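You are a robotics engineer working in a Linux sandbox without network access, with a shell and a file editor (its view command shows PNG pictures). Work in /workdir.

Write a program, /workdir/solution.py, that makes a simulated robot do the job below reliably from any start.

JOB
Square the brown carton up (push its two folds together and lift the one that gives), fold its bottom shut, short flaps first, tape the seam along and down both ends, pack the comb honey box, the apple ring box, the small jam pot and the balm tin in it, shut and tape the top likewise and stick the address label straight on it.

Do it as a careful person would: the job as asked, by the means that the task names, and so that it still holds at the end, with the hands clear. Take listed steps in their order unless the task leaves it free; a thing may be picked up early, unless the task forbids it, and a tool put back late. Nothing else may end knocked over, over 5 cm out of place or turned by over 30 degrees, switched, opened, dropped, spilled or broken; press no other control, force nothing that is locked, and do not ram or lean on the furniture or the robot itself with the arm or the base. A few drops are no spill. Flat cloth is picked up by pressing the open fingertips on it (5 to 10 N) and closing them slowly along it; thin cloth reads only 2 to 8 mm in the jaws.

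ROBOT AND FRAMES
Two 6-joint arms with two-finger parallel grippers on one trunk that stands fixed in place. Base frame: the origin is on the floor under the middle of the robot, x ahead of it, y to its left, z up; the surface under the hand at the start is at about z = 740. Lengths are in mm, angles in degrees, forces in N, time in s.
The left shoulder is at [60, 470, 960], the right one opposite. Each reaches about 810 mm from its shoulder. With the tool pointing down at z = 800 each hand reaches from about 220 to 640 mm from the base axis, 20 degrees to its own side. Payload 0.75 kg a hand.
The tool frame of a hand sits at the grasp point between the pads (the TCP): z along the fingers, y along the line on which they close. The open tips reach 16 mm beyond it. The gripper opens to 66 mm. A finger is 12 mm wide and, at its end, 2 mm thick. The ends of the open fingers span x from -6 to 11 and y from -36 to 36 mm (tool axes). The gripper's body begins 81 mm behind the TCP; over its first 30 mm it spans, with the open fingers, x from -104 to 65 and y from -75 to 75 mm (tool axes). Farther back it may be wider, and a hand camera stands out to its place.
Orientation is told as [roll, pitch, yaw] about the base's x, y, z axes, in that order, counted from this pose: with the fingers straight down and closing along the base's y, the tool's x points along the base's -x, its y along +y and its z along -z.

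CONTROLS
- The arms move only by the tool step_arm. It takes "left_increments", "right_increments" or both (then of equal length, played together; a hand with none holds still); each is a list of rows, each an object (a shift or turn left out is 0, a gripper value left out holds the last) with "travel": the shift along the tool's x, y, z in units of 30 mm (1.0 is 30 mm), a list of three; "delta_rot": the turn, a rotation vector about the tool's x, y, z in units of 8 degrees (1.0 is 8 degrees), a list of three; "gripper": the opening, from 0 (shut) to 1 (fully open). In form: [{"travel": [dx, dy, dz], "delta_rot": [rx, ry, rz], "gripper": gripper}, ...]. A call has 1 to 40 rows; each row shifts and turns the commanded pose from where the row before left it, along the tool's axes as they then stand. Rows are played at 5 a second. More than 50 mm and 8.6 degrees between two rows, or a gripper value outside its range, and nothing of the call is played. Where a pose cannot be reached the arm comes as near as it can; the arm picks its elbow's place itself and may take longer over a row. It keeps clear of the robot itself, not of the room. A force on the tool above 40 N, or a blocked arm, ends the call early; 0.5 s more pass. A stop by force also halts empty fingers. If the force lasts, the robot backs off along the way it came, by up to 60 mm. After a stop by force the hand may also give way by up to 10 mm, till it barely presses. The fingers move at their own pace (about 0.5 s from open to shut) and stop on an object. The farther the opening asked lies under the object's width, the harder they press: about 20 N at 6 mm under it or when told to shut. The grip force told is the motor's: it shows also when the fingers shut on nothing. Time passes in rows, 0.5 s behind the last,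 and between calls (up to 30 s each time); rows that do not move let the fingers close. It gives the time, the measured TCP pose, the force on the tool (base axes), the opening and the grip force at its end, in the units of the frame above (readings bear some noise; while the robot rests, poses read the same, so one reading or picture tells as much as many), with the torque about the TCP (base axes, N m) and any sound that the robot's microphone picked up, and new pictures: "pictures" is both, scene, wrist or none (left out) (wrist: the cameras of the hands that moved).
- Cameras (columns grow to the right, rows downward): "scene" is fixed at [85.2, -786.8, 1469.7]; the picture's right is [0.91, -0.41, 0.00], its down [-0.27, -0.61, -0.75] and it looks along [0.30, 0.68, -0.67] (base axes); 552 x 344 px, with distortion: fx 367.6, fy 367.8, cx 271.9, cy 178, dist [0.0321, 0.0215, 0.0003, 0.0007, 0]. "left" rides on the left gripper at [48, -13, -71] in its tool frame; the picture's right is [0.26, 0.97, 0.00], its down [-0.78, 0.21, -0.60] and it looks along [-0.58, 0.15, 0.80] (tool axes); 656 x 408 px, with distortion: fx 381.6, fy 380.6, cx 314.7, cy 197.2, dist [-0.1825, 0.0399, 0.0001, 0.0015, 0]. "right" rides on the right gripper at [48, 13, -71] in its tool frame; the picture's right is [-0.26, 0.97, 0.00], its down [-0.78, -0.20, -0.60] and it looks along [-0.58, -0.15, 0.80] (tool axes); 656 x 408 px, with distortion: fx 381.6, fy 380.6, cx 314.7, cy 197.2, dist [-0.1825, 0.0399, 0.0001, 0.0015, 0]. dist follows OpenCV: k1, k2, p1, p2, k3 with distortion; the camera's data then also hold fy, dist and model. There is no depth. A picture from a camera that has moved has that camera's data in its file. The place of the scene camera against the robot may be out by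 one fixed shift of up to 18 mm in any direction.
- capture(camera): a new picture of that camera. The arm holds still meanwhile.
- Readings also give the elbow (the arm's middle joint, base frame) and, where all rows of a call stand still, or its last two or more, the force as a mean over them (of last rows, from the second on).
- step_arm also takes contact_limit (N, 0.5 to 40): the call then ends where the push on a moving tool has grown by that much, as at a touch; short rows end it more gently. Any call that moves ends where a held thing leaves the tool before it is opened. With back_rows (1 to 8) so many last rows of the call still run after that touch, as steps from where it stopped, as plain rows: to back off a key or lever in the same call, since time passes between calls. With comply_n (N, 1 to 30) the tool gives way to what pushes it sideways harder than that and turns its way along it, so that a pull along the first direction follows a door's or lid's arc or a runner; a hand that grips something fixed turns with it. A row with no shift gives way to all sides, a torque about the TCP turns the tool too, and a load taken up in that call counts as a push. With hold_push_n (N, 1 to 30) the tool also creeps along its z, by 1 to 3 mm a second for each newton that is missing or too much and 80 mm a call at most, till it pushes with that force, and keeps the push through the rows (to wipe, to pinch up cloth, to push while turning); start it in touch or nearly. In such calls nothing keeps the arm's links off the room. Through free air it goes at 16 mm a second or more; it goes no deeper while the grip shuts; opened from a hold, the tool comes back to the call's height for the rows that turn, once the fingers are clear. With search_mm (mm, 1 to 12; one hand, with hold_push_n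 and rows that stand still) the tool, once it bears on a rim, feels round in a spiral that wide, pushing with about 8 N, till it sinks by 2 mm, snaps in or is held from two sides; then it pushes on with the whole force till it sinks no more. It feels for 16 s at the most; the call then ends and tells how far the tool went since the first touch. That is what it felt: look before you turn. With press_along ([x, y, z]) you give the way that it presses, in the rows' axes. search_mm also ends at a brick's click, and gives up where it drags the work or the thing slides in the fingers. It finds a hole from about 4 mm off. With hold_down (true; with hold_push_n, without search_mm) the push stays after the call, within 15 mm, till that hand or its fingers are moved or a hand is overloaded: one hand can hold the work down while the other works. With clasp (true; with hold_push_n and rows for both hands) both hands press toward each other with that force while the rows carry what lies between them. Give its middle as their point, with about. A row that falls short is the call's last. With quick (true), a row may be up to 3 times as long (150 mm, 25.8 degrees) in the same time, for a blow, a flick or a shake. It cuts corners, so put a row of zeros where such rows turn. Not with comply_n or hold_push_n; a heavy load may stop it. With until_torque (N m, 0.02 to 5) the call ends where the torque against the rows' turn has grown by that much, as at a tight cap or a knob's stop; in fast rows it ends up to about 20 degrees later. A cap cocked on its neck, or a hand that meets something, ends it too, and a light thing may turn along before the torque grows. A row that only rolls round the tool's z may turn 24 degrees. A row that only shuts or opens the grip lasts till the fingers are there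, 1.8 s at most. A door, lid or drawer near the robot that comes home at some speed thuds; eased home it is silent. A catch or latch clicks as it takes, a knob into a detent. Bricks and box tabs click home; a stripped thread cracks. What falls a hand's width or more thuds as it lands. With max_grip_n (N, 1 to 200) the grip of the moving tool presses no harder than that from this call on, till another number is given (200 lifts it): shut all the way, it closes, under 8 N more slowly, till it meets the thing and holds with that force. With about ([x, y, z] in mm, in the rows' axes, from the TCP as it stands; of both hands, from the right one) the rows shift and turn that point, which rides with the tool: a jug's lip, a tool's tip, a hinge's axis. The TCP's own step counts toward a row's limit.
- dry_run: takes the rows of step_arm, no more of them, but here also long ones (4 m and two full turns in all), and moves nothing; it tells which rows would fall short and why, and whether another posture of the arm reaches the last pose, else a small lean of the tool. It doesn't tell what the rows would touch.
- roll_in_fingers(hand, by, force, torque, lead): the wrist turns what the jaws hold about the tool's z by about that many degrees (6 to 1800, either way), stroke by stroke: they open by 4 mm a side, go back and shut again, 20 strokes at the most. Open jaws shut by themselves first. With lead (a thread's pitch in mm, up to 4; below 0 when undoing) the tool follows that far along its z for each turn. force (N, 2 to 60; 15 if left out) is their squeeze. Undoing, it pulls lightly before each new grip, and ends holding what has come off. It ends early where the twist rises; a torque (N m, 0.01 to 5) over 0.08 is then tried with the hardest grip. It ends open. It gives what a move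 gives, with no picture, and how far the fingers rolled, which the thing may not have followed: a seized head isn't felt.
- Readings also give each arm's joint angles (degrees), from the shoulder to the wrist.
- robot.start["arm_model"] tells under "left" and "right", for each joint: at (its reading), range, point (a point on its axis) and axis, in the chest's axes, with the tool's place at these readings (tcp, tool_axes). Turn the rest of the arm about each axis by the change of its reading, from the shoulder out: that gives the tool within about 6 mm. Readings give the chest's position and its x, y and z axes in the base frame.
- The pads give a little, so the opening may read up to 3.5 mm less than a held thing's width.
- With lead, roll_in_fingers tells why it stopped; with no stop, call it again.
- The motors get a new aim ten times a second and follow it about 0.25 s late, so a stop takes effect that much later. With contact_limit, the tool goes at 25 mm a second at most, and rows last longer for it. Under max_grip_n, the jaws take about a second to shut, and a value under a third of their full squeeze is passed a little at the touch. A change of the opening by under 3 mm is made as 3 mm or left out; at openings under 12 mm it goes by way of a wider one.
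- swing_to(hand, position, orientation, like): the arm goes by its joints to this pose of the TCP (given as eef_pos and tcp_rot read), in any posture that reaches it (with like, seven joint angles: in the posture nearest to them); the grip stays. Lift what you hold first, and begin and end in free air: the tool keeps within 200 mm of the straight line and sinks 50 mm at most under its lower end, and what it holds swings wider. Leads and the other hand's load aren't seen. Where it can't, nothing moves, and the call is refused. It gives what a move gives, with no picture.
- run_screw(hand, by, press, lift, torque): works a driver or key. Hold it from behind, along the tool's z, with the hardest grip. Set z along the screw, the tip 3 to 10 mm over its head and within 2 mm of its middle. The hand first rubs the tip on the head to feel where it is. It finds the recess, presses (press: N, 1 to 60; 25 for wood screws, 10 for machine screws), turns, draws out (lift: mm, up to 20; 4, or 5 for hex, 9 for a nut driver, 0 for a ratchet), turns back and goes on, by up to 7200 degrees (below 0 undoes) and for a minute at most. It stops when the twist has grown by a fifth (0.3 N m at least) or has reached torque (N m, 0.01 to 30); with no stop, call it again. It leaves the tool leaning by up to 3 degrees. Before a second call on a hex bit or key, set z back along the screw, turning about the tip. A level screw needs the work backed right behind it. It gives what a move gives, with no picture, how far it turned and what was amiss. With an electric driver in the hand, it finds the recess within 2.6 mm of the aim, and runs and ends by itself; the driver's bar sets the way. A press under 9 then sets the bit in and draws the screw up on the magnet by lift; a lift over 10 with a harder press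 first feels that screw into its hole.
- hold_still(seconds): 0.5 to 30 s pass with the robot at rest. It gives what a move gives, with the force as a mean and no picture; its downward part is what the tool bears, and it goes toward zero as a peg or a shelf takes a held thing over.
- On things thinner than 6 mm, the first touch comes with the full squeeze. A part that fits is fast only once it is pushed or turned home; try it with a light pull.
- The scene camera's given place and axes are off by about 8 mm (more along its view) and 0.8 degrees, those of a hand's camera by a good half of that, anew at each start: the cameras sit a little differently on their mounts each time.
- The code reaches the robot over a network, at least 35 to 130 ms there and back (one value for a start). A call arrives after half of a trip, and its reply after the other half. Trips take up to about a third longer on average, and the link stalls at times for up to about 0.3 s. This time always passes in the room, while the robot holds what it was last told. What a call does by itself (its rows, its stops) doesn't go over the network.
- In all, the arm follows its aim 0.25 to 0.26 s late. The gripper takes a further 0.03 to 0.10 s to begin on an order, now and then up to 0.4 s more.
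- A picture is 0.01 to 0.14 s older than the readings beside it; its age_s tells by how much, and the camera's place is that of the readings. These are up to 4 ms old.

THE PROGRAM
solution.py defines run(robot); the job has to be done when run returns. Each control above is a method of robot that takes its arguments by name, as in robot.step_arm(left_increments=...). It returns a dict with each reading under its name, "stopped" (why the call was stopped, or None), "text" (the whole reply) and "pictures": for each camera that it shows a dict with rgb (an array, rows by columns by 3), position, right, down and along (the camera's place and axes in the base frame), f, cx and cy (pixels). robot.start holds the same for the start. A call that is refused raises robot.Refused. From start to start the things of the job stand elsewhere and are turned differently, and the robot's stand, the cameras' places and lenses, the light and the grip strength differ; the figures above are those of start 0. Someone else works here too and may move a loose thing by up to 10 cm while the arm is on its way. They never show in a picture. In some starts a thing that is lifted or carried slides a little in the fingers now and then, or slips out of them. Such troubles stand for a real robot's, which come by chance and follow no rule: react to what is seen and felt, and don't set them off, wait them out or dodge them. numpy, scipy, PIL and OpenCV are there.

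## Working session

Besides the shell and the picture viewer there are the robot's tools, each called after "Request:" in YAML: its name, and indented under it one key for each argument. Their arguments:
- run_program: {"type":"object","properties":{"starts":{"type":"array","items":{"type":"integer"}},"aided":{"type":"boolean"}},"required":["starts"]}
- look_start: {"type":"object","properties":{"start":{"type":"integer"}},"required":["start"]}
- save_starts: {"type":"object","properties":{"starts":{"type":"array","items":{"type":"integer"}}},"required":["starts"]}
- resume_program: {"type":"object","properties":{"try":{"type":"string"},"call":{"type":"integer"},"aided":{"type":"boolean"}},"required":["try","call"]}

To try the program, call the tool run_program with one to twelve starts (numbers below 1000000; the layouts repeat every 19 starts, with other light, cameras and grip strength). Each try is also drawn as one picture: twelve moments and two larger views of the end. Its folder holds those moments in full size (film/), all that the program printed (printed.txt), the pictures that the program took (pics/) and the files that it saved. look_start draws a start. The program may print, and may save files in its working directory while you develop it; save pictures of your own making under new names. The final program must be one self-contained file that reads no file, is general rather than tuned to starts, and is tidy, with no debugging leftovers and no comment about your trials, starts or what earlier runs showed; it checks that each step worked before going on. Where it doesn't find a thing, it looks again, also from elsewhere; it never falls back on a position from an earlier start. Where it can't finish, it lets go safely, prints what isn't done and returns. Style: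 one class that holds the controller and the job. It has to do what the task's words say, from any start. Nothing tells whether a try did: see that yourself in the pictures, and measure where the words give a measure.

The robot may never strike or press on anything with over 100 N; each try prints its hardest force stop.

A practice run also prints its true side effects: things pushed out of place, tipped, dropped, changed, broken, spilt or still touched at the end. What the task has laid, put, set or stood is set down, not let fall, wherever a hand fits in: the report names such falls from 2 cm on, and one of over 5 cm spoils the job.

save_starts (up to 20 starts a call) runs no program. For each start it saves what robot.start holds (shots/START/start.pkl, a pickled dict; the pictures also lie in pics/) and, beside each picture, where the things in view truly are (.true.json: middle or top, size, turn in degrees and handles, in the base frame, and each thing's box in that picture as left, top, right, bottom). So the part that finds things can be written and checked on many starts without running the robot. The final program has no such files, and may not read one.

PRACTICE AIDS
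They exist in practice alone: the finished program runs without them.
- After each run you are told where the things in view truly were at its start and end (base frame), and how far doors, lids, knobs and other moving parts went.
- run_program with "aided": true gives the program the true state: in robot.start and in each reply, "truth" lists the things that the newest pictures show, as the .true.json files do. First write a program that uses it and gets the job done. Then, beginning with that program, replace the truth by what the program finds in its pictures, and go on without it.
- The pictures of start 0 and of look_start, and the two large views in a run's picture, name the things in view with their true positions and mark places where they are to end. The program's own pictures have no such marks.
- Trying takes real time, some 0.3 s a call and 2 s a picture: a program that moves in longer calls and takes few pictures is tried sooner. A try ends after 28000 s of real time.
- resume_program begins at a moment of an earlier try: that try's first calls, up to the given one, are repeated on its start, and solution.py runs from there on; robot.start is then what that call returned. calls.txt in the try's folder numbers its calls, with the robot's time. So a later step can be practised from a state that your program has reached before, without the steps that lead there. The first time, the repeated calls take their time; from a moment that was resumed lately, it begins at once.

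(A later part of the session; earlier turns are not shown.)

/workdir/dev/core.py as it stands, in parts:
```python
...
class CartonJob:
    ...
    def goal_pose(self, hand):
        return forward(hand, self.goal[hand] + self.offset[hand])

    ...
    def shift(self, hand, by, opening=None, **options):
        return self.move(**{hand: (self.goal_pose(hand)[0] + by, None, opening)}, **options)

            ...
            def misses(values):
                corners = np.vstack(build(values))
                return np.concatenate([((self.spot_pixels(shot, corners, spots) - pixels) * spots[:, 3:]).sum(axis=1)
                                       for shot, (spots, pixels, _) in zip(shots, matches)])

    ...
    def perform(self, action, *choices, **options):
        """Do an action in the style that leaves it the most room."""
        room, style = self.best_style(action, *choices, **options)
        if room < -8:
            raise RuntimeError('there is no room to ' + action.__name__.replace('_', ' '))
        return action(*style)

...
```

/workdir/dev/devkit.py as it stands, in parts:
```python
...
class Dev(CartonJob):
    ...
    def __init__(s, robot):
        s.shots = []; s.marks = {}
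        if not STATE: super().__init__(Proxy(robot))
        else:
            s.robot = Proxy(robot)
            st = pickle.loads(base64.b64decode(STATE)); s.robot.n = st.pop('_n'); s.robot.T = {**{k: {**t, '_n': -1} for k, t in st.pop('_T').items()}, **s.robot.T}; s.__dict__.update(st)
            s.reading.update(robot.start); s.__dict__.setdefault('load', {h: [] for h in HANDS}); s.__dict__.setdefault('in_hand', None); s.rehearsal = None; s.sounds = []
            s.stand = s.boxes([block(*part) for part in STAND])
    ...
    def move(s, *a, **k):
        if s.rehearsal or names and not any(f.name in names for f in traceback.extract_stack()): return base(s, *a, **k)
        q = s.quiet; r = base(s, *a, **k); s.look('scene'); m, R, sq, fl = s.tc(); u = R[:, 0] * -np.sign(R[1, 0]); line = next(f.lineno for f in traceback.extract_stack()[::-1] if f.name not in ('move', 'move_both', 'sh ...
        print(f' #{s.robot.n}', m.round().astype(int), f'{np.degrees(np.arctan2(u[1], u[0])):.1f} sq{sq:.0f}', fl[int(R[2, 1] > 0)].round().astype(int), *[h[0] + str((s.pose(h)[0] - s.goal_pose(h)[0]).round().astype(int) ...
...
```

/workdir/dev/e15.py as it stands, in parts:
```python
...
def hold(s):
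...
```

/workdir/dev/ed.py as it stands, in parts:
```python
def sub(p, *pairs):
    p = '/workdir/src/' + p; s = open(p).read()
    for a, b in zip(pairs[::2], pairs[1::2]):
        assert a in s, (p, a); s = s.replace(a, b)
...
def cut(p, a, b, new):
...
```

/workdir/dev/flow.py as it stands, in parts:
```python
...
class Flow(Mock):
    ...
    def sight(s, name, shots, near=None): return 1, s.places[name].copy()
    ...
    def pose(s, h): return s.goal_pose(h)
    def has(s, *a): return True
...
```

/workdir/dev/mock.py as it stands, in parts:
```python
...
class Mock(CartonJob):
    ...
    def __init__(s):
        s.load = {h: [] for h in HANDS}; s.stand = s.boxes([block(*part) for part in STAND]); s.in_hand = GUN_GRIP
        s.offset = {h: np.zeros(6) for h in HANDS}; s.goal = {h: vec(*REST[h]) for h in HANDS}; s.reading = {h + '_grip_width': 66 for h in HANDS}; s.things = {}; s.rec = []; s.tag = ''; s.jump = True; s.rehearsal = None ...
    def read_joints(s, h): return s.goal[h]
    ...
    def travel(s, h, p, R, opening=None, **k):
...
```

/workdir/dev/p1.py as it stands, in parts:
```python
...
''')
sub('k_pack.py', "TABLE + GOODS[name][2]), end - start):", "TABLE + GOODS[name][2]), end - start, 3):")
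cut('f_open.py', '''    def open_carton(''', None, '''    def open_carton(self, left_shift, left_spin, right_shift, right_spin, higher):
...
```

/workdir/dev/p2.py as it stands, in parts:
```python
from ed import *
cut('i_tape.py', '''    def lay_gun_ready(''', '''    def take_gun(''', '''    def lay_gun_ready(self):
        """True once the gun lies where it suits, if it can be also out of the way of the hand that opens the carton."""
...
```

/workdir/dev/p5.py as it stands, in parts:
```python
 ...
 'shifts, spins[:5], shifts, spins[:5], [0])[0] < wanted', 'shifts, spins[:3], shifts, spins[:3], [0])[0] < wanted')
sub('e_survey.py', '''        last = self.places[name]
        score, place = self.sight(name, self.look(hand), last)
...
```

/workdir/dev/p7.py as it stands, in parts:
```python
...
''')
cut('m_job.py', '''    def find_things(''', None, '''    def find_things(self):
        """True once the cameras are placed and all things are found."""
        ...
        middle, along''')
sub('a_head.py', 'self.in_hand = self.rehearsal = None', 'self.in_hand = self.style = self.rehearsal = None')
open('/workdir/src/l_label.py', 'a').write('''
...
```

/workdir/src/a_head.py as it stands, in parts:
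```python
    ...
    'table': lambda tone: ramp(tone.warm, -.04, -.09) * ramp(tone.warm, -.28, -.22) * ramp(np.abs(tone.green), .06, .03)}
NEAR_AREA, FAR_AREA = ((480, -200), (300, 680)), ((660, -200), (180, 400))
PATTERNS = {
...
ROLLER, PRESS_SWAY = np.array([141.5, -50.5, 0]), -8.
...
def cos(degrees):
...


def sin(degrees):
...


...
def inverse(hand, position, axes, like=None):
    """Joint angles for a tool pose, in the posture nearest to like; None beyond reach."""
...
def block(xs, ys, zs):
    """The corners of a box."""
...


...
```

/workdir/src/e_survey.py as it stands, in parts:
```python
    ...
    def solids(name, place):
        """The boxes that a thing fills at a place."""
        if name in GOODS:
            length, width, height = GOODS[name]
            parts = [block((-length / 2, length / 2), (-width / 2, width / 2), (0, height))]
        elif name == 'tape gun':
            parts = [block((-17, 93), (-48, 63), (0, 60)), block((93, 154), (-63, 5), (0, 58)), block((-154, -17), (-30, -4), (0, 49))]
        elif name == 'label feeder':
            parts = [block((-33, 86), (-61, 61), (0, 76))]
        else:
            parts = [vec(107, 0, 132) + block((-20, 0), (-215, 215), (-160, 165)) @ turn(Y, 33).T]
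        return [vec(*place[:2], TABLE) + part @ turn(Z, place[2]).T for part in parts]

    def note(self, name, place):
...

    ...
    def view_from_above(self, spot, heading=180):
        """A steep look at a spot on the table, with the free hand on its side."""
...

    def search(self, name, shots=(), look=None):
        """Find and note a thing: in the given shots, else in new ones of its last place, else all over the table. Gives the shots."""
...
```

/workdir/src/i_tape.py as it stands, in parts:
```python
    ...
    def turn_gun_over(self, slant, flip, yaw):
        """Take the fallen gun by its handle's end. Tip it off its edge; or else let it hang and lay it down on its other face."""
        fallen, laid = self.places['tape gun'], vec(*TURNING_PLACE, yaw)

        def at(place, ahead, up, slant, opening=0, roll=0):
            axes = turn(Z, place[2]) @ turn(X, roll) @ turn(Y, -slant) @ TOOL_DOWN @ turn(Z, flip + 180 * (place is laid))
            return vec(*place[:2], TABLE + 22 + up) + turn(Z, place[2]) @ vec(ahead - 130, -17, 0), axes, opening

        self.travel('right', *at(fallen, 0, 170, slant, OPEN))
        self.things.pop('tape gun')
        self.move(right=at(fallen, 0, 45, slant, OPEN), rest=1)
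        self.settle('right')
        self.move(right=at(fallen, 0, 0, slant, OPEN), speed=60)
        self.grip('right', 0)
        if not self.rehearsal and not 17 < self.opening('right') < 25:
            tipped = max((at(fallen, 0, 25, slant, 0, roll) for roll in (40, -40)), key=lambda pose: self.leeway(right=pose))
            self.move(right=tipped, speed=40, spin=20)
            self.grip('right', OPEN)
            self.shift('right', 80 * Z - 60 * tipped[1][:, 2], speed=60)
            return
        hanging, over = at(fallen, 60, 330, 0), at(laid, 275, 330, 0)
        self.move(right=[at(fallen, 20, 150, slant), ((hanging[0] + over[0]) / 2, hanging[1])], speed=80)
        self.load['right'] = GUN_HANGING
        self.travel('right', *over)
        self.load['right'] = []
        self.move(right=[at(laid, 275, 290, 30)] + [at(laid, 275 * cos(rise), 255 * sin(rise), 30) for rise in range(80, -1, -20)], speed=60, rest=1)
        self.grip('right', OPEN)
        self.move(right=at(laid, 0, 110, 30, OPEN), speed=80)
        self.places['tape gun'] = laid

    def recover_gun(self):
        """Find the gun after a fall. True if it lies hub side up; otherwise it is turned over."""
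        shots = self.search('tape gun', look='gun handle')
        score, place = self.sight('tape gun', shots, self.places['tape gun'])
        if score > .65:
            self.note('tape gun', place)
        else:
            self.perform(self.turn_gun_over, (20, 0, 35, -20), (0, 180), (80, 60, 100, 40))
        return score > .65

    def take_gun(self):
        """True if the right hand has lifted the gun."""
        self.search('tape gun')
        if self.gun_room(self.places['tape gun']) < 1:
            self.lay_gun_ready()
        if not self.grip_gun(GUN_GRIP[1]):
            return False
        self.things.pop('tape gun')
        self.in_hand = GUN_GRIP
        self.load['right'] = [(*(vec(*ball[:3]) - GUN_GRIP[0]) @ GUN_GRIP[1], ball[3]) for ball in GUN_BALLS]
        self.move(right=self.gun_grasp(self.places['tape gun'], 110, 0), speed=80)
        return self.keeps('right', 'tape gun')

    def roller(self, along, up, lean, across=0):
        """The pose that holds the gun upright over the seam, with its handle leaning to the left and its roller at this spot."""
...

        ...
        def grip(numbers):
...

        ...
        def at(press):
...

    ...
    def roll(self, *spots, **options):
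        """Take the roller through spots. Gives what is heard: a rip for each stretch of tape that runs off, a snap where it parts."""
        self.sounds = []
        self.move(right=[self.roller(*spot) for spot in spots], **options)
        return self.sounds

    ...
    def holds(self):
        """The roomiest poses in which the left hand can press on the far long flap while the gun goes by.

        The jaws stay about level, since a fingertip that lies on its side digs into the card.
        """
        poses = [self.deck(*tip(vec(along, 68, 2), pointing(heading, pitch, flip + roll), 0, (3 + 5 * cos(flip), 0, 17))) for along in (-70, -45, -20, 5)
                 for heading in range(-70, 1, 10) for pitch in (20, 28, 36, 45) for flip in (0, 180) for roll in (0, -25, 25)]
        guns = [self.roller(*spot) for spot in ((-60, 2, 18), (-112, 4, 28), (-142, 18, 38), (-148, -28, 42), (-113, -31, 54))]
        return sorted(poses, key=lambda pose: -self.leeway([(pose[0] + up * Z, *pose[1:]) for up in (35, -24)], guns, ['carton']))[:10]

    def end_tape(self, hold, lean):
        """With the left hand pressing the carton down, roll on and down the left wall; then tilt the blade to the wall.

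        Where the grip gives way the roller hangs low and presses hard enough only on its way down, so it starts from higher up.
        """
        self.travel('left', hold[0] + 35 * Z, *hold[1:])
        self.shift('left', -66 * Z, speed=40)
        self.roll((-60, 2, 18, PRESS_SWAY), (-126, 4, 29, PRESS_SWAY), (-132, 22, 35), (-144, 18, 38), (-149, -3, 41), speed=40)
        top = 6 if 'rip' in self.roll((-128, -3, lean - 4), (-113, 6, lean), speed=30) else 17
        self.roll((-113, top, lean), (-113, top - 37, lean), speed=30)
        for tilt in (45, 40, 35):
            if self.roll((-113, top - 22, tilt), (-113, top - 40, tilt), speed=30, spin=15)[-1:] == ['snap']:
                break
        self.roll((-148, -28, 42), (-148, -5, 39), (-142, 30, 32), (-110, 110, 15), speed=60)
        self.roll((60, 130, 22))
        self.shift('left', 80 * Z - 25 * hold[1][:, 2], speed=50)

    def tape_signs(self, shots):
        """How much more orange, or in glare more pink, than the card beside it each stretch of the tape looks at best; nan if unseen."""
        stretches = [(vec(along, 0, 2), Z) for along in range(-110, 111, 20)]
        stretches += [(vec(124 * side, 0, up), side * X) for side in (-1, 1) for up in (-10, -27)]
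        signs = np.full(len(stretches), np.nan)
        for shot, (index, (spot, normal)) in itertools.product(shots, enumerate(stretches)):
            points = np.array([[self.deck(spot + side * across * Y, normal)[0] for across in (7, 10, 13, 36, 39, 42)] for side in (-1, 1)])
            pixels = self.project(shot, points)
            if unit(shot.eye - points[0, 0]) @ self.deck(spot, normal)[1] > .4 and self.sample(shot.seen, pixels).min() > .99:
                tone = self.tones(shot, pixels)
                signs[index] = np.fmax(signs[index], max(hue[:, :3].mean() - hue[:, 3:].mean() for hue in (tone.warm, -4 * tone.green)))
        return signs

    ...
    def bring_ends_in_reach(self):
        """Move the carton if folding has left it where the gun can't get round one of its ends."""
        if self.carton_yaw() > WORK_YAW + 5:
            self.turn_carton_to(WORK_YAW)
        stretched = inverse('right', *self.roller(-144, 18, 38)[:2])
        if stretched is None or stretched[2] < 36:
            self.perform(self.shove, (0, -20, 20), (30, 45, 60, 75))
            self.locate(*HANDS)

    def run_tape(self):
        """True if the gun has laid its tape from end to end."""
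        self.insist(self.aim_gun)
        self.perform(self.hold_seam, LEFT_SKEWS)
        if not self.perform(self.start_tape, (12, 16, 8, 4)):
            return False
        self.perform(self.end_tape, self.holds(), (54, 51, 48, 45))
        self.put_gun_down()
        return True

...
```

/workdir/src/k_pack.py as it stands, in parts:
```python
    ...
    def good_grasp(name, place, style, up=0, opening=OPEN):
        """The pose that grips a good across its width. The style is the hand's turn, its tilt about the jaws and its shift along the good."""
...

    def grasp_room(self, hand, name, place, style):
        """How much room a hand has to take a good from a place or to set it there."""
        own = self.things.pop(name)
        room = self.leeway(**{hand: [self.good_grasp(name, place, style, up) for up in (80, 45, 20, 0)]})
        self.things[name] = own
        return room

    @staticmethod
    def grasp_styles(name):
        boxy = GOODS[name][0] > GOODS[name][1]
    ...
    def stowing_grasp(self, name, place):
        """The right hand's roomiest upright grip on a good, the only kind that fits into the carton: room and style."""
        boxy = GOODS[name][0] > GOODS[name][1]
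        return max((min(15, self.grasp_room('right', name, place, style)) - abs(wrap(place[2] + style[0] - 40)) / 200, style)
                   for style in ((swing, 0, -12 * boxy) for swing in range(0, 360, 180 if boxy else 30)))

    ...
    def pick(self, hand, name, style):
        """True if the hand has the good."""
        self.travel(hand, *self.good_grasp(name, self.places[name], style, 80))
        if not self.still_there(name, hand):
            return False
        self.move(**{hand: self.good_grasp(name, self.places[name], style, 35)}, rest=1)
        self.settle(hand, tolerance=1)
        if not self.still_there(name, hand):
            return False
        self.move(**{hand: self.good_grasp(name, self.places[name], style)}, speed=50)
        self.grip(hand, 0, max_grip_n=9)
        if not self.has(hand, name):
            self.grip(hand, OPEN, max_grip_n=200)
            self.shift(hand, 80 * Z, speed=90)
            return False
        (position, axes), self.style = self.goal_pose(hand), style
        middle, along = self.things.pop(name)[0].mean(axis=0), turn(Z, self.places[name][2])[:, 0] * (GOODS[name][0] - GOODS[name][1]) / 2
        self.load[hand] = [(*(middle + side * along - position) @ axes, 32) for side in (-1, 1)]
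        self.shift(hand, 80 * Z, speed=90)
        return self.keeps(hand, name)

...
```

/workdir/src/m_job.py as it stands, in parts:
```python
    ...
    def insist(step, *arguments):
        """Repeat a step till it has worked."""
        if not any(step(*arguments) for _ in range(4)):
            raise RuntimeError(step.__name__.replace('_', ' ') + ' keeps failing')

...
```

View /workdir/v/m.png

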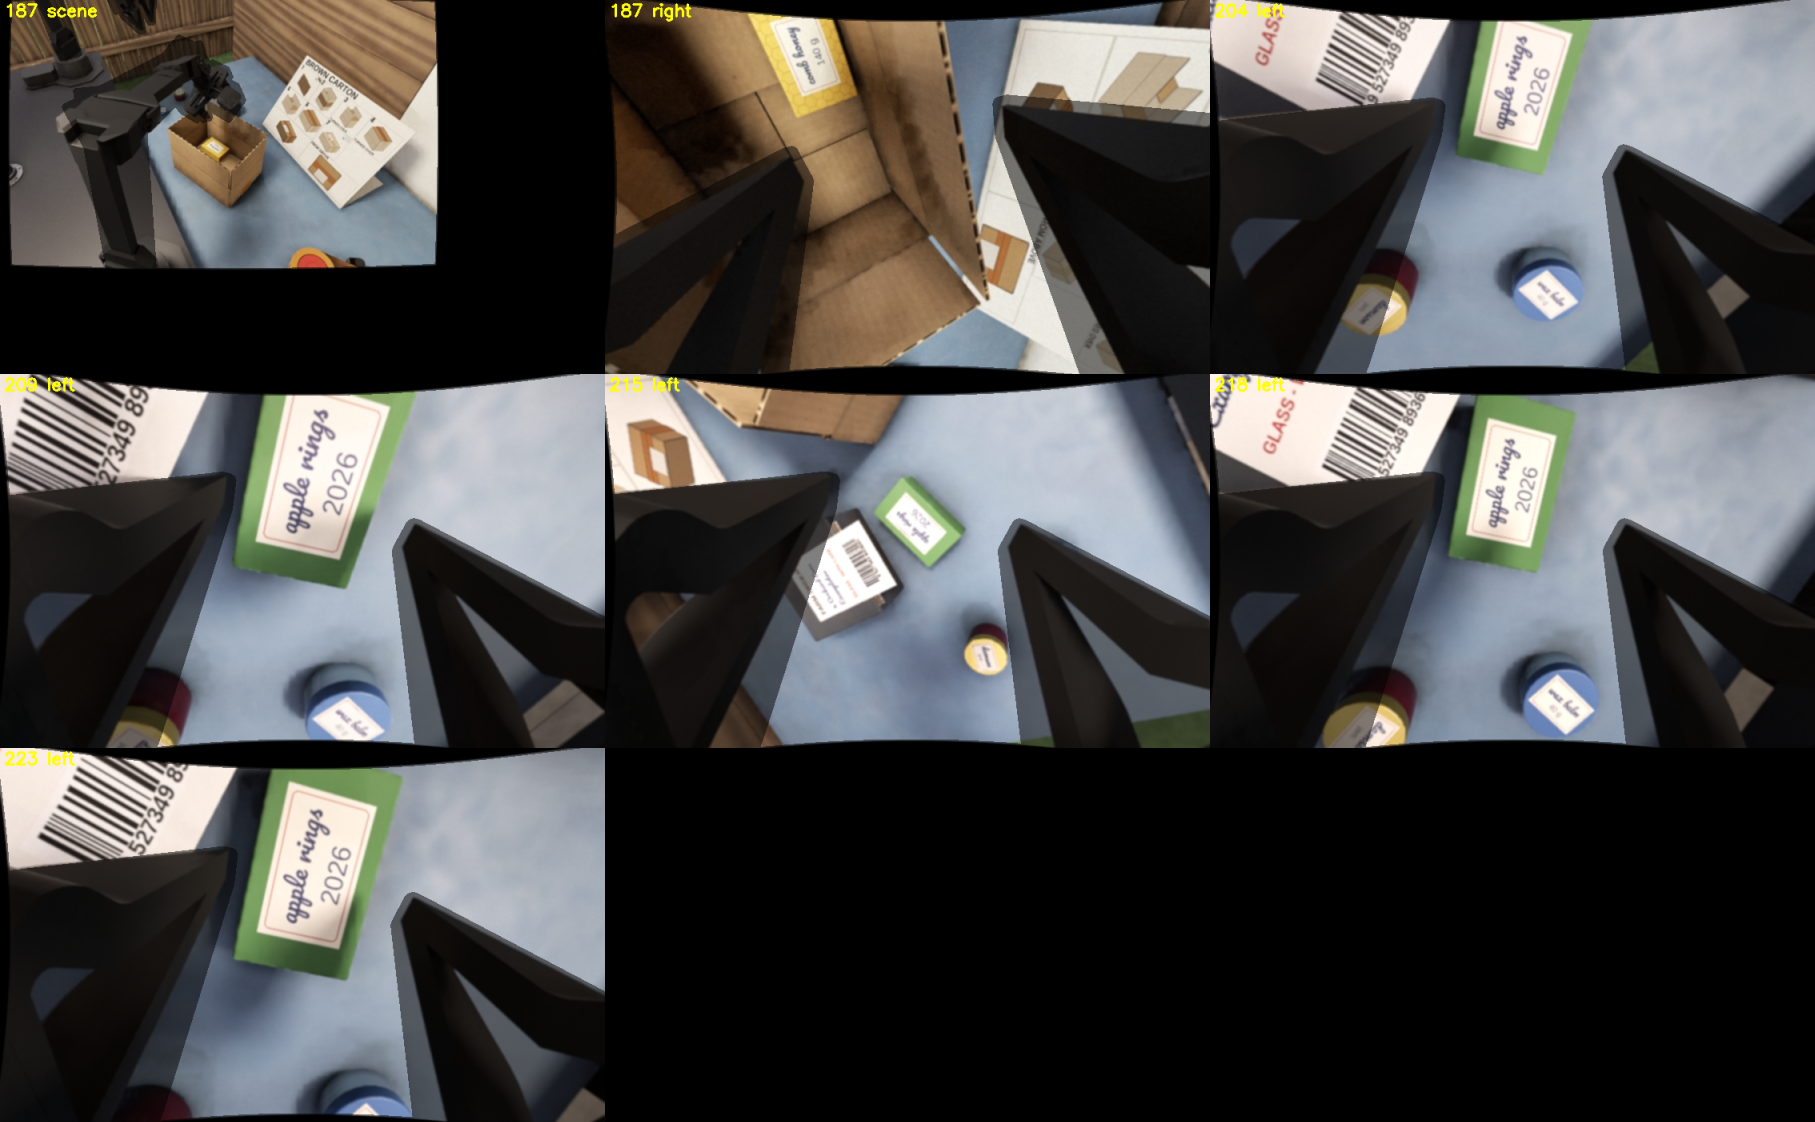

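```bash
cd /workdir/dev; cat > x.py <<'E'
from ed import *
sub('a_head.py', "((660, -200), (180, 400))", "((660, -250), (180, 250))",
    "        self.sounds = []\n", "        self.sounds, self.misses = [], []\n")
sub('e_survey.py', "parts = [block((-33, 86), (-61, 61), (0, 76))]", "parts = [block((-33, 86), (-61, 61), (0, 76)), block((-57, -33), (-38, 38), (70, 78))]")
sub('m_job.py', "for _ in range(4)):", "for _ in range(7)):")
sub('k_pack.py', '''"""How much room a hand has to take a good from a place or to set it there."""''',
    '''"""How much room a hand has to take a good from a place or to set it there; less in a style that has just missed."""''',
    "        self.things[name] = own\n        return room\n\n    @staticmethod\n    def grasp_styles", "        self.things[name] = own\n        return min(room, 15) - 7 * self.misses.count((hand, style))\n\n    @staticmethod\n    def grasp_styles",
    "max((min(15, self.grasp_room('right', name, place, style)) - abs(", "max((self.grasp_room('right', name, place, style) - abs(",
    """        self.move(**{hand: self.good_grasp(name, self.places[name], style)}, speed=50)
        self.grip(hand, 0, max_grip_n=9)
        if not self.has(hand, name):
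""", """        grasp = self.good_grasp(name, self.places[name], style)
        self.move(**{hand: grasp}, speed=50)
        if self.pose(hand)[0][2] < grasp[0][2] + 9:
            self.grip(hand, 0, max_grip_n=9)
        if not self.has(hand, name):
            self.misses.append((hand, style))
""", "        (position, axes), self.style = self.goal_pose(hand), style\n", "        (position, axes), self.style, self.misses = self.goal_pose(hand), style, []\n")
sub('i_tape.py', "at(laid, 275 * cos(rise), 255 * sin(rise), 30)", "at(laid, 275 * (1 - cos(rise)), 255 * sin(rise), 30)")
cut('i_tape.py', "    def recover_gun", "    def take_gun", '''    def recover_gun(self):
        """Find the gun after a fall. True if it lies hub side up; otherwise it is turned over."""
        shots = self.search('tape gun', look='gun handle')
        for heading in (180, 90, -90):
            score, place = self.sight('tape gun', shots, self.places['tape gun'])
            if score > .72:
                break
            shots += self.view_from_above(place, heading)
        if score > .62:
            self.note('tape gun', place)
        else:
            self.search('tape gun', shots, 'gun handle')
            self.perform(self.turn_gun_over, (20, 0, 35, -20), (0, 180), (80, 60, 100, 40))
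        return score > .62

''')
sub('i_tape.py', "guns = [self.roller(*spot) for spot in ((-60, 2, 18), (-112, 4, 28), (-142, 18, 38), (-148, -28, 42), (-113, -31, 54))]",
    "guns = [self.roller(*spot) for spot in ((-60, 2, 18), (-112, 4, 28), (-147, -4, 34), (-113, -30, 16), (-114, -40, 40))]",
    "self.perform(self.end_tape, self.holds(), (54, 51, 48, 45))", "self.perform(self.end_tape, self.holds())",
    "inverse('right', *self.roller(-144, 18, 38)[:2])", "inverse('right', *self.roller(-147, 2, 34)[:2])")
cut('i_tape.py', "    def end_tape", "    def tape_signs", '''    def end_tape(self, hold):
        """With the left hand pressing the carton down, roll on and down the left wall till the blade lands on the edge and cuts.

        Where the grip gives way before the tape takes, the gun is held more upright and rests on the edge to press harder.
        """
        self.travel('left', hold[0] + 35 * Z, *hold[1:])
        self.shift('left', -66 * Z, speed=40)
        self.roll((-60, 2, 18, PRESS_SWAY), (-138, 2, 28, PRESS_SWAY / 2), (-147, 2, 31), (-147, -4, 34), speed=40)
        if 'rip' not in self.roll((-111, -4, 38), speed=30):
            for lean in (18, 22):
                if 'rip' in self.roll((-113, -4, lean), (-113, -36, lean), speed=30, spin=15):
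                    break
        for lean in (40, 35, 30):
            if self.roll((-114, -9, lean), (-114, -40, lean), speed=30, spin=15)[-1:] == ['snap']:
                break
        self.roll((-128, -8, 34), (-146, -2, 32), (-140, 30, 28), (-110, 110, 15), speed=60)
        self.roll((60, 130, 22))
        self.shift('left', 80 * Z - 25 * hold[1][:, 2], speed=50)

''')
E
python3 x.py; python3 mk.py; sed -i 's/s.goods = {}$/s.goods = {}; s.misses = []/' mock.py; sed -i "s/s.rehearsal = None; s.sounds = \[\]/s.rehearsal = None; s.sounds = []; s.misses = []/" devkit.py; time python3 flow.py
```

```text
0: nudge end_tape=1 [shut_and_tape_top: apart=-5@end_tape] lay_label=-0 22s
1: slide[ 480 -635   15] nudge slide[ 485 -576    9] 20s
2: slide[ 380 -610   15] drag:carton[45.  0.  0.][8.] nudge slide[ 372 -594    0] lay_label=-0 39s
3: drag:carton[45. 30.  0.][0.] nudge 34s
4: slide[ 430 -610   15] nudge slide[ 418 -436   15] lay_label=-0 21s
5: nudge lay_label=-0 23s
6: nudge [shut_and_tape_top: apart=-5@end_tape] 20s
7: slide[ 480 -610   15] nudge slide[ 529 -510    0] 21s
8: slide[ 405 -635   15] nudge slide[ 511 -505    5] 24s
9: nudge lay_label=-0 21s
10: slide[ 380 -635    5] drag:carton[-30.   0.   0.][6.] nudge slide[ 374 -497    5] lay_label=-0 32s
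11: slide[ 380 -610   15] drag:carton[15.  0.  0.][0.] nudge slide[ 380 -512   -6] lay_label=-0 45s
12: slide[ 380 -610   15] drag:carton[45.  0.  0.][0.] nudge slide[ 360 -529   10] lay_label=-0 42s
13: slide[ 380 -610   15] nudge slide[ 392 -476   10] lay_label=-0 21s
14: slide[ 380 -660    5] drag:carton[45.  0.  0.][-8.] nudge slide[ 354 -590   14] lay_label=-0 45s
15: drag:carton[-30.   0.   0.][6.] nudge 35s
16: drag:carton[60. 30.  0.][-13.] nudge drag:comb honey box[ 30. -18.   0.][] lay_label=-0 49s
17: drag:carton[90. 60.  0.][-21.] nudge end_tape=1 lay_label=-0 44s
18: nudge drag:apple ring box[-30.  18.   0.][] end_tape=1 [shut_and_tape_top: apart=-5@end_tape] lay_label=-0 25s
real	5m25.087s
user	9m41.396s
sys	0m0.466s
```

```bash
cd /workdir; ls; ls dev | head -150; wc -l src/*.py; cat src/i_tape.py
```

```text
dev
pics
runs
shots
solution.py
src
src_072
start0
v
ba.pkl
base.py
cam.py
core.py
devkit.py
e1.py
e10.py
e11.py
e12.py
e13.py
e14.py
e15.py
e16.py
e17.py
e18.py
e19.py
e2.py
e20.py
e21.py
e22.py
e23.py
e24.py
e25.py
e26.py
e27.py
e28.py
e29.py
e3.py
e30.py
e31.py
e32.py
e33.py
e34.py
e35.py
e36.py
e37.py
e38.py
e39.py
e4.py
e40.py
e41.py
e42.py
e43.py
e44.py
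e45.py
e46.py
e47.py
e48.py
e5.py
e6.py
e7.py
e8.py
e9.py
ed.py
edge.py
fake.py
fit1.py
flow.py
lay.py
lg.py
lib.py
lv.py
memmon.sh
mk.py
mock.py
mon.py
mont.py
o.sh
p1.py
p2.py
p3.py
p4.py
p5.py
p6.py
p7.py
pnp.pkl
probe1.py
rect.py
sv.py
t1.py
t10.py
t11.py
t12.py
t13.py
t14.py
t15.py
t16.py
t17.py
t18.py
t19.py
t2.py
t20.py
t21.py
t22.py
t23.py
t24.py
t25.py
t26.py
t27.py
t28.py
t29.py
t3.py
t30.py
t31.py
t32.py
t33.py
t34.py
t35.py
t36.py
t37.py
t38.py
t39.py
t4.py
t40.py
t41.py
t42.py
t43.py
t44.py
t45.py
t46.py
t47.py
t48.py
t49.py
t5.py
t50.py
t51.py
t52.py
t53.py
t54.py
t55.py
t56.py
t57.py
t58.py
t59.py
t6.py
t60.py
t61.py
t62.py
t63.py
t64.py
t65.py
t66.py
t67.py
t68.py
t69.py
t7.py
t70.py
t71.py
t72.py
t73.py
   213 src/a_head.py
   192 src/b_motion.py
    94 src/c_camera.py
   200 src/d_fit.py
   172 src/e_room.py
   233 src/e_survey.py
    93 src/f_open.py
   119 src/g_stand.py
    71 src/h_flaps.py
   300 src/i_tape.py
    67 src/j_turn.py
   184 src/k_pack.py
    63 src/l_label.py
    69 src/m_job.py
     4 src/z_tail.py
  2074 total

    # ---------------------------------------------------------------- taping

    def gun_grasp(self, place, up, opening, axes=GUN_GRIP[1]):
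        """The pose that takes the lying gun by its handle; by default so slanted that the gun's weight rests the handle on the hand."""
        return vec(*place[:2], TABLE + 29 + up) + turn(Z, place[2]) @ GUN_GRIP[0], turn(Z, place[2]) @ axes, opening

    def gun_room(self, place):
        """How well a place suits the gun between the seams: clear of the carton's work place, and easy to take it from."""
        own = self.things.pop('tape gun')
        corners = np.column_stack([np.vstack(self.solids('tape gun', place)), np.zeros(24)])
        room = min(self.leeway(right=[self.gun_grasp(place, up, 50) for up in (110, 50, -5)]), self.gap(corners, self.obstacles()) - 10,
                   (-560 - place[1]) / 2, self.on_table(place) - 70)
        self.things['tape gun'] = own
        return room

    def grip_gun(self, axes):
        """True if the right hand has closed on the gun's handle."""
        self.travel('right', *self.gun_grasp(self.places['tape gun'], 90, 50, axes))
        if not self.still_there('tape gun', 'right'):
            return False
        place = self.places['tape gun']
        self.move(right=self.gun_grasp(place, 50, 50, axes), rest=1)
        self.settle('right')
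        self.move(right=self.gun_grasp(place, 0, 50, axes), speed=60)
        self.grip('right', 0)
        if not 17 < self.opening('right') < 28:
            self.release_gun(place, axes)
            return False
        self.gun_home = place if self.gun_home is None else self.gun_home
        return True

    def release_gun(self, place, axes):
        self.move(right=self.gun_grasp(place, 0, 30, axes), speed=10)
        self.grip('right', 50)
        self.move(right=self.gun_grasp(place, 90, 50, axes), speed=80)
        self.note('tape gun', place)

    def slide_gun(self, place):
        """Slide the gun over the table to a place. True once it lies there."""
        if np.abs(self.places['tape gun'] - place).max() > 12 and self.grip_gun(TOOL_DOWN):
            self.move(right=self.gun_grasp(place, 1, 0, TOOL_DOWN), speed=45, spin=10, rest=1)
            self.release_gun(place, TOOL_DOWN)
            self.search('tape gun')
        return np.abs(self.places['tape gun'] - place).max() <= 12

    def gun_place(self):
        """A near place that suits the gun and, while the carton is flat, is out of the way of the hand that opens it."""
        hand = np.array([(*(self.carton.middle + out * self.carton.axes[:, 0] + up * Z), 30) for out, up in ((235, 30), (285, 70), (335, 85))])

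        def rating(place):
            in_the_way = np.clip(12 - self.gap(hand, self.boxes(self.solids('tape gun', place))), 0, 30) / 3 * (self.carton.square < 10)
            room = self.gun_room(place)
            return min(room, 16, 5 * room - 24) - in_the_way - np.linalg.norm(place - self.places['tape gun']) / 50

        return max((vec(*place) for place in itertools.product(range(380, 481, 25), range(-610, -686, -25), (5, 15))), key=rating)

    def lay_gun_ready(self):
        """True once the gun lies where it suits."""
        if self.gun_room(self.places['tape gun']) < 7:
            self.slide_gun(self.gun_place())
        return self.gun_room(self.places['tape gun']) > 3

    def turn_gun_over(self, slant, flip, yaw):
        """Take the fallen gun by its handle's end. Tip it off its edge; or else let it hang and lay it down on its other face."""
        fallen, laid = self.places['tape gun'], vec(*TURNING_PLACE, yaw)

        def at(place, ahead, up, slant, opening=0, roll=0):
            axes = turn(Z, place[2]) @ turn(X, roll) @ turn(Y, -slant) @ TOOL_DOWN @ turn(Z, flip + 180 * (place is laid))
            return vec(*place[:2], TABLE + 22 + up) + turn(Z, place[2]) @ vec(ahead - 130, -17, 0), axes, opening

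        self.travel('right', *at(fallen, 0, 170, slant, OPEN))
        self.things.pop('tape gun')
        self.move(right=at(fallen, 0, 45, slant, OPEN), rest=1)
        self.settle('right')
        self.move(right=at(fallen, 0, 0, slant, OPEN), speed=60)
        self.grip('right', 0)
        if not self.rehearsal and not 17 < self.opening('right') < 25:
            tipped = max((at(fallen, 0, 25, slant, 0, roll) for roll in (40, -40)), key=lambda pose: self.leeway(right=pose))
            self.move(right=tipped, speed=40, spin=20)
            self.grip('right', OPEN)
            self.shift('right', 80 * Z - 60 * tipped[1][:, 2], speed=60)
            return
        hanging, over = at(fallen, 60, 330, 0), at(laid, 275, 330, 0)
        self.move(right=[at(fallen, 20, 150, slant), ((hanging[0] + over[0]) / 2, hanging[1])], speed=80)
        self.load['right'] = GUN_HANGING
        self.travel('right', *over)
        self.load['right'] = []
        self.move(right=[at(laid, 275, 290, 30)] + [at(laid, 275 * (1 - cos(rise)), 255 * sin(rise), 30) for rise in range(80, -1, -20)], speed=60, rest=1)
        self.grip('right', OPEN)
        self.move(right=at(laid, 0, 110, 30, OPEN), speed=80)
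        self.places['tape gun'] = laid

    def recover_gun(self):
        """Find the gun after a fall. True if it lies hub side up; otherwise it is turned over."""
        shots = self.search('tape gun', look='gun handle')
        for heading in (180, 90, -90):
            score, place = self.sight('tape gun', shots, self.places['tape gun'])
            if score > .72:
                break
            shots += self.view_from_above(place, heading)
        if score > .62:
            self.note('tape gun', place)
        else:
            self.search('tape gun', shots, 'gun handle')
            self.perform(self.turn_gun_over, (20, 0, 35, -20), (0, 180), (80, 60, 100, 40))
        return score > .62

    def take_gun(self):
        """True if the right hand has lifted the gun."""
        self.search('tape gun')
        if self.gun_room(self.places['tape gun']) < 1:
            self.lay_gun_ready()
        if not self.grip_gun(GUN_GRIP[1]):
            return False
        self.things.pop('tape gun')
        self.in_hand = GUN_GRIP
        self.load['right'] = [(*(vec(*ball[:3]) - GUN_GRIP[0]) @ GUN_GRIP[1], ball[3]) for ball in GUN_BALLS]
        self.move(right=self.gun_grasp(self.places['tape gun'], 110, 0), speed=80)
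        return self.keeps('right', 'tape gun')

    def roller(self, along, up, lean, across=0):
        """The pose that holds the gun upright over the seam, with its handle leaning to the left and its roller at this spot."""
        axes, grip = turn(Y, -lean) @ frame(-Y, x=-Z), self.in_hand or GUN_GRIP
        return self.deck(vec(along, across, up) + axes @ (grip[0] - ROLLER), axes @ grip[1], 0)

    def tape_on_anything(self, shot):
        warm = self.tones(shot).warm
        return warm > .37, warm < .33, 200 * warm

    def fit_gun(self, shots):
        """How the hand holds the gun, going by the outline of its tape; None if that isn't seen."""
        position, axes = self.pose('right')

        def grip(numbers):
            return self.in_hand[0] + numbers[:3], turn(numbers[3:], 1) @ self.in_hand[1]

        def build(numbers):
            return [position + (solid - grip(numbers)[0]) @ grip(numbers)[1] @ axes.T for solid in GUN_TAPE]

        numbers, agree, in_view = self.fit(shots, build, np.zeros(6), (5, 3, 5, 1.5, 3, 1.5), self.tape_on_anything, (36, 24, 14, 8, 5, 3), 5.)
        return grip(numbers) if agree > max(20, .3 * in_view) else None

    def aim_gun(self):
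        """Hold the gun over the seam, and see both how the carton stands and how the gun hangs. True if that has worked."""
        if not self.in_hand and not self.take_gun():
            return False
        self.travel('right', *self.roller(60, 100, 15), rest=2)
        if not self.keeps('right', 'tape gun'):
            return False
        shots = []
        for elevation in (34, 20, 50):
            shots += self.view('left', self.deck(vec(40, 0, 80), Z)[0], self.carton_yaw() + 180, elevation, 380) + self.look('scene')
            grip = self.recognise(shots, .45, [self.with_flaps(*flaps) for flaps in (SPRUNG, SHUT)]) and self.fit_gun(shots)
            if grip:
                self.in_hand = grip
                return True
        self.put_gun_down()
        self.locate(*HANDS)
        return False

    def put_gun_down(self):
        place = self.places['tape gun']
        self.park('left')
        self.travel('right', *self.gun_grasp(place, 90, 0))
        if self.keeps('right', 'tape gun'):
            self.move(right=self.gun_grasp(place, 25, 0), rest=1)
            self.settle('right')
            self.move(right=self.gun_grasp(place, -5, 0), speed=30)
            self.in_hand, self.load['right'] = None, []
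            self.release_gun(place, GUN_GRIP[1])

    def hold_seam(self, skew):
        """Press both long flaps shut with the left hand, a finger on each."""
        def at(press):
            return self.deck(*tip(vec(-80, 0, 2 - press), pointing(skew, 30), 50, (8, 0, 17)))

        self.travel('left', *at(-80))
        self.move(at(-55))
        self.move(at(32), speed=45)
        self.note_carton(self.with_flaps(*SHUT))

    def roll(self, *spots, **options):
        """Take the roller through spots. Gives what is heard: a rip for each stretch of tape that runs off, a snap where it parts."""
        self.sounds = []
        self.move(right=[self.roller(*spot) for spot in spots], **options)
        return self.sounds

    def start_tape(self, lean):
        """Roll the tape up the right wall and along the seam as far as the left hand. True if it is heard to run off.

        A weak grip lets the gun give way, so the roller is pressed deeper till the tape takes.
        """
        self.travel('right', *self.roller(165, 45, lean + 12))
        self.roll((152, -31, lean), rest=1)
        self.settle('right')
        for give in (0, 8, 16):
            if 'rip' in self.roll((110 - give, -31, lean), (112 - give, -6, lean), (110 - give, -33, lean), speed=30):
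                break
        self.roll((113 - give, -6, lean), speed=30)
        heard = self.roll((140, -2, lean + 1), (138, 18, lean + 4), (124, 26, lean + 5), (110, 22, lean + 5),
                          (110, 2, lean + 3, PRESS_SWAY), (0, 2, 15, PRESS_SWAY), speed=40)
        self.shift('left', 60 * Z)
        if self.rehearsal or len(heard) > 1 and 'snap' not in heard:
            return True
        self.roll((10, 60, 15), (60, 150, 15), speed=60)
        self.shift('left', 60 * Z)
        self.note_carton(self.with_flaps(*SPRUNG))
        return False

    def holds(self):
        """The roomiest poses in which the left hand can press on the far long flap while the gun goes by.

        The jaws stay about level, since a fingertip that lies on its side digs into the card.
        """
        poses = [self.deck(*tip(vec(along, 68, 2), pointing(heading, pitch, flip + roll), 0, (3 + 5 * cos(flip), 0, 17))) for along in (-70, -45, -20, 5)
                 for heading in range(-70, 1, 10) for pitch in (20, 28, 36, 45) for flip in (0, 180) for roll in (0, -25, 25)]
        guns = [self.roller(*spot) for spot in ((-60, 2, 18), (-112, 4, 28), (-147, -4, 34), (-113, -30, 16), (-114, -40, 40))]
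        return sorted(poses, key=lambda pose: -self.leeway([(pose[0] + up * Z, *pose[1:]) for up in (35, -24)], guns, ['carton']))[:10]

    def end_tape(self, hold):
        """With the left hand pressing the carton down, roll on and down the left wall till the blade lands on the edge and cuts.

        Where the grip gives way before the tape takes, the gun is held more upright and rests on the edge to press harder.
        """
        self.travel('left', hold[0] + 35 * Z, *hold[1:])
        self.shift('left', -66 * Z, speed=40)
        self.roll((-60, 2, 18, PRESS_SWAY), (-138, 2, 28, PRESS_SWAY / 2), (-147, 2, 31), (-147, -4, 34), speed=40)
        if 'rip' not in self.roll((-111, -4, 38), speed=30):
            for lean in (18, 22):
                if 'rip' in self.roll((-113, -4, lean), (-113, -36, lean), speed=30, spin=15):
                    break
        for lean in (40, 35, 30):
            if self.roll((-114, -9, lean), (-114, -40, lean), speed=30, spin=15)[-1:] == ['snap']:
                break
        self.roll((-128, -8, 34), (-146, -2, 32), (-140, 30, 28), (-110, 110, 15), speed=60)
        self.roll((60, 130, 22))
        self.shift('left', 80 * Z - 25 * hold[1][:, 2], speed=50)

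    def tape_signs(self, shots):
        """How much more orange, or in glare more pink, than the card beside it each stretch of the tape looks at best; nan if unseen."""
        stretches = [(vec(along, 0, 2), Z) for along in range(-110, 111, 20)]
        stretches += [(vec(124 * side, 0, up), side * X) for side in (-1, 1) for up in (-10, -27)]
        signs = np.full(len(stretches), np.nan)
        for shot, (index, (spot, normal)) in itertools.product(shots, enumerate(stretches)):
            points = np.array([[self.deck(spot + side * across * Y, normal)[0] for across in (7, 10, 13, 36, 39, 42)] for side in (-1, 1)])
            pixels = self.project(shot, points)
            if unit(shot.eye - points[0, 0]) @ self.deck(spot, normal)[1] > .4 and self.sample(shot.seen, pixels).min() > .99:
                tone = self.tones(shot, pixels)
                signs[index] = np.fmax(signs[index], max(hue[:, :3].mean() - hue[:, 3:].mean() for hue in (tone.warm, -4 * tone.green)))
        return signs

    def shove(self, heading, pitch):
        """Push the carton a little to the right by its left wall."""
        def at(out):
            return self.deck(*tip(vec(-124 - out, 0, -75), pointing(heading, pitch), 0))

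        self.travel('left', *at(25))
        self.move([at(-26), at(25)], speed=30)
        self.note_carton(self.changed(middle=self.carton.middle + 22 * self.carton.axes[:, 0]))

    def bring_ends_in_reach(self):
        """Move the carton if folding has left it where the gun can't get round one of its ends."""
        if self.carton_yaw() > WORK_YAW + 5:
            self.turn_carton_to(WORK_YAW)
        stretched = inverse('right', *self.roller(-147, 2, 34)[:2])
        if stretched is None or stretched[2] < 36:
            self.perform(self.shove, (0, -20, 20), (30, 45, 60, 75))
            self.locate(*HANDS)

    def run_tape(self):
        """True if the gun has laid its tape from end to end."""
        self.insist(self.aim_gun)
        self.perform(self.hold_seam, LEFT_SKEWS)
        if not self.perform(self.start_tape, (12, 16, 8, 4)):
            return False
        self.perform(self.end_tape, self.holds())
        self.put_gun_down()
        return True

    def bare_stretches(self):
        """Look at the seam and at both end walls. Gives, for each stretch that should be taped, whether it is seen to be bare."""
        shots = self.locate(*HANDS, or_else=[self.with_flaps(*SPRUNG)])
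        for hand, side in zip(HANDS, (-1, 1)):
            shots += self.view(hand, self.deck(vec(124 * side, 0, -20), Z)[0], self.carton_yaw() + 90 - 90 * side, 25, 300)
        return (self.tape_signs(shots) < .035) | (self.carton.flaps[0].min() < 75)

    def close_end(self):
        """Shut the upper end of the standing carton and tape it."""
        self.insist(self.fold_flaps)
        bare = True
        for _ in range(3):
            self.bring_ends_in_reach()
            self.insist(self.run_tape)
            bare = bare & self.bare_stretches()
            if not bare.any():
                return
        if bare[:-4].any():
            raise RuntimeError('the tape does not stick')
        print('The tape may not reach down both ends.')
```

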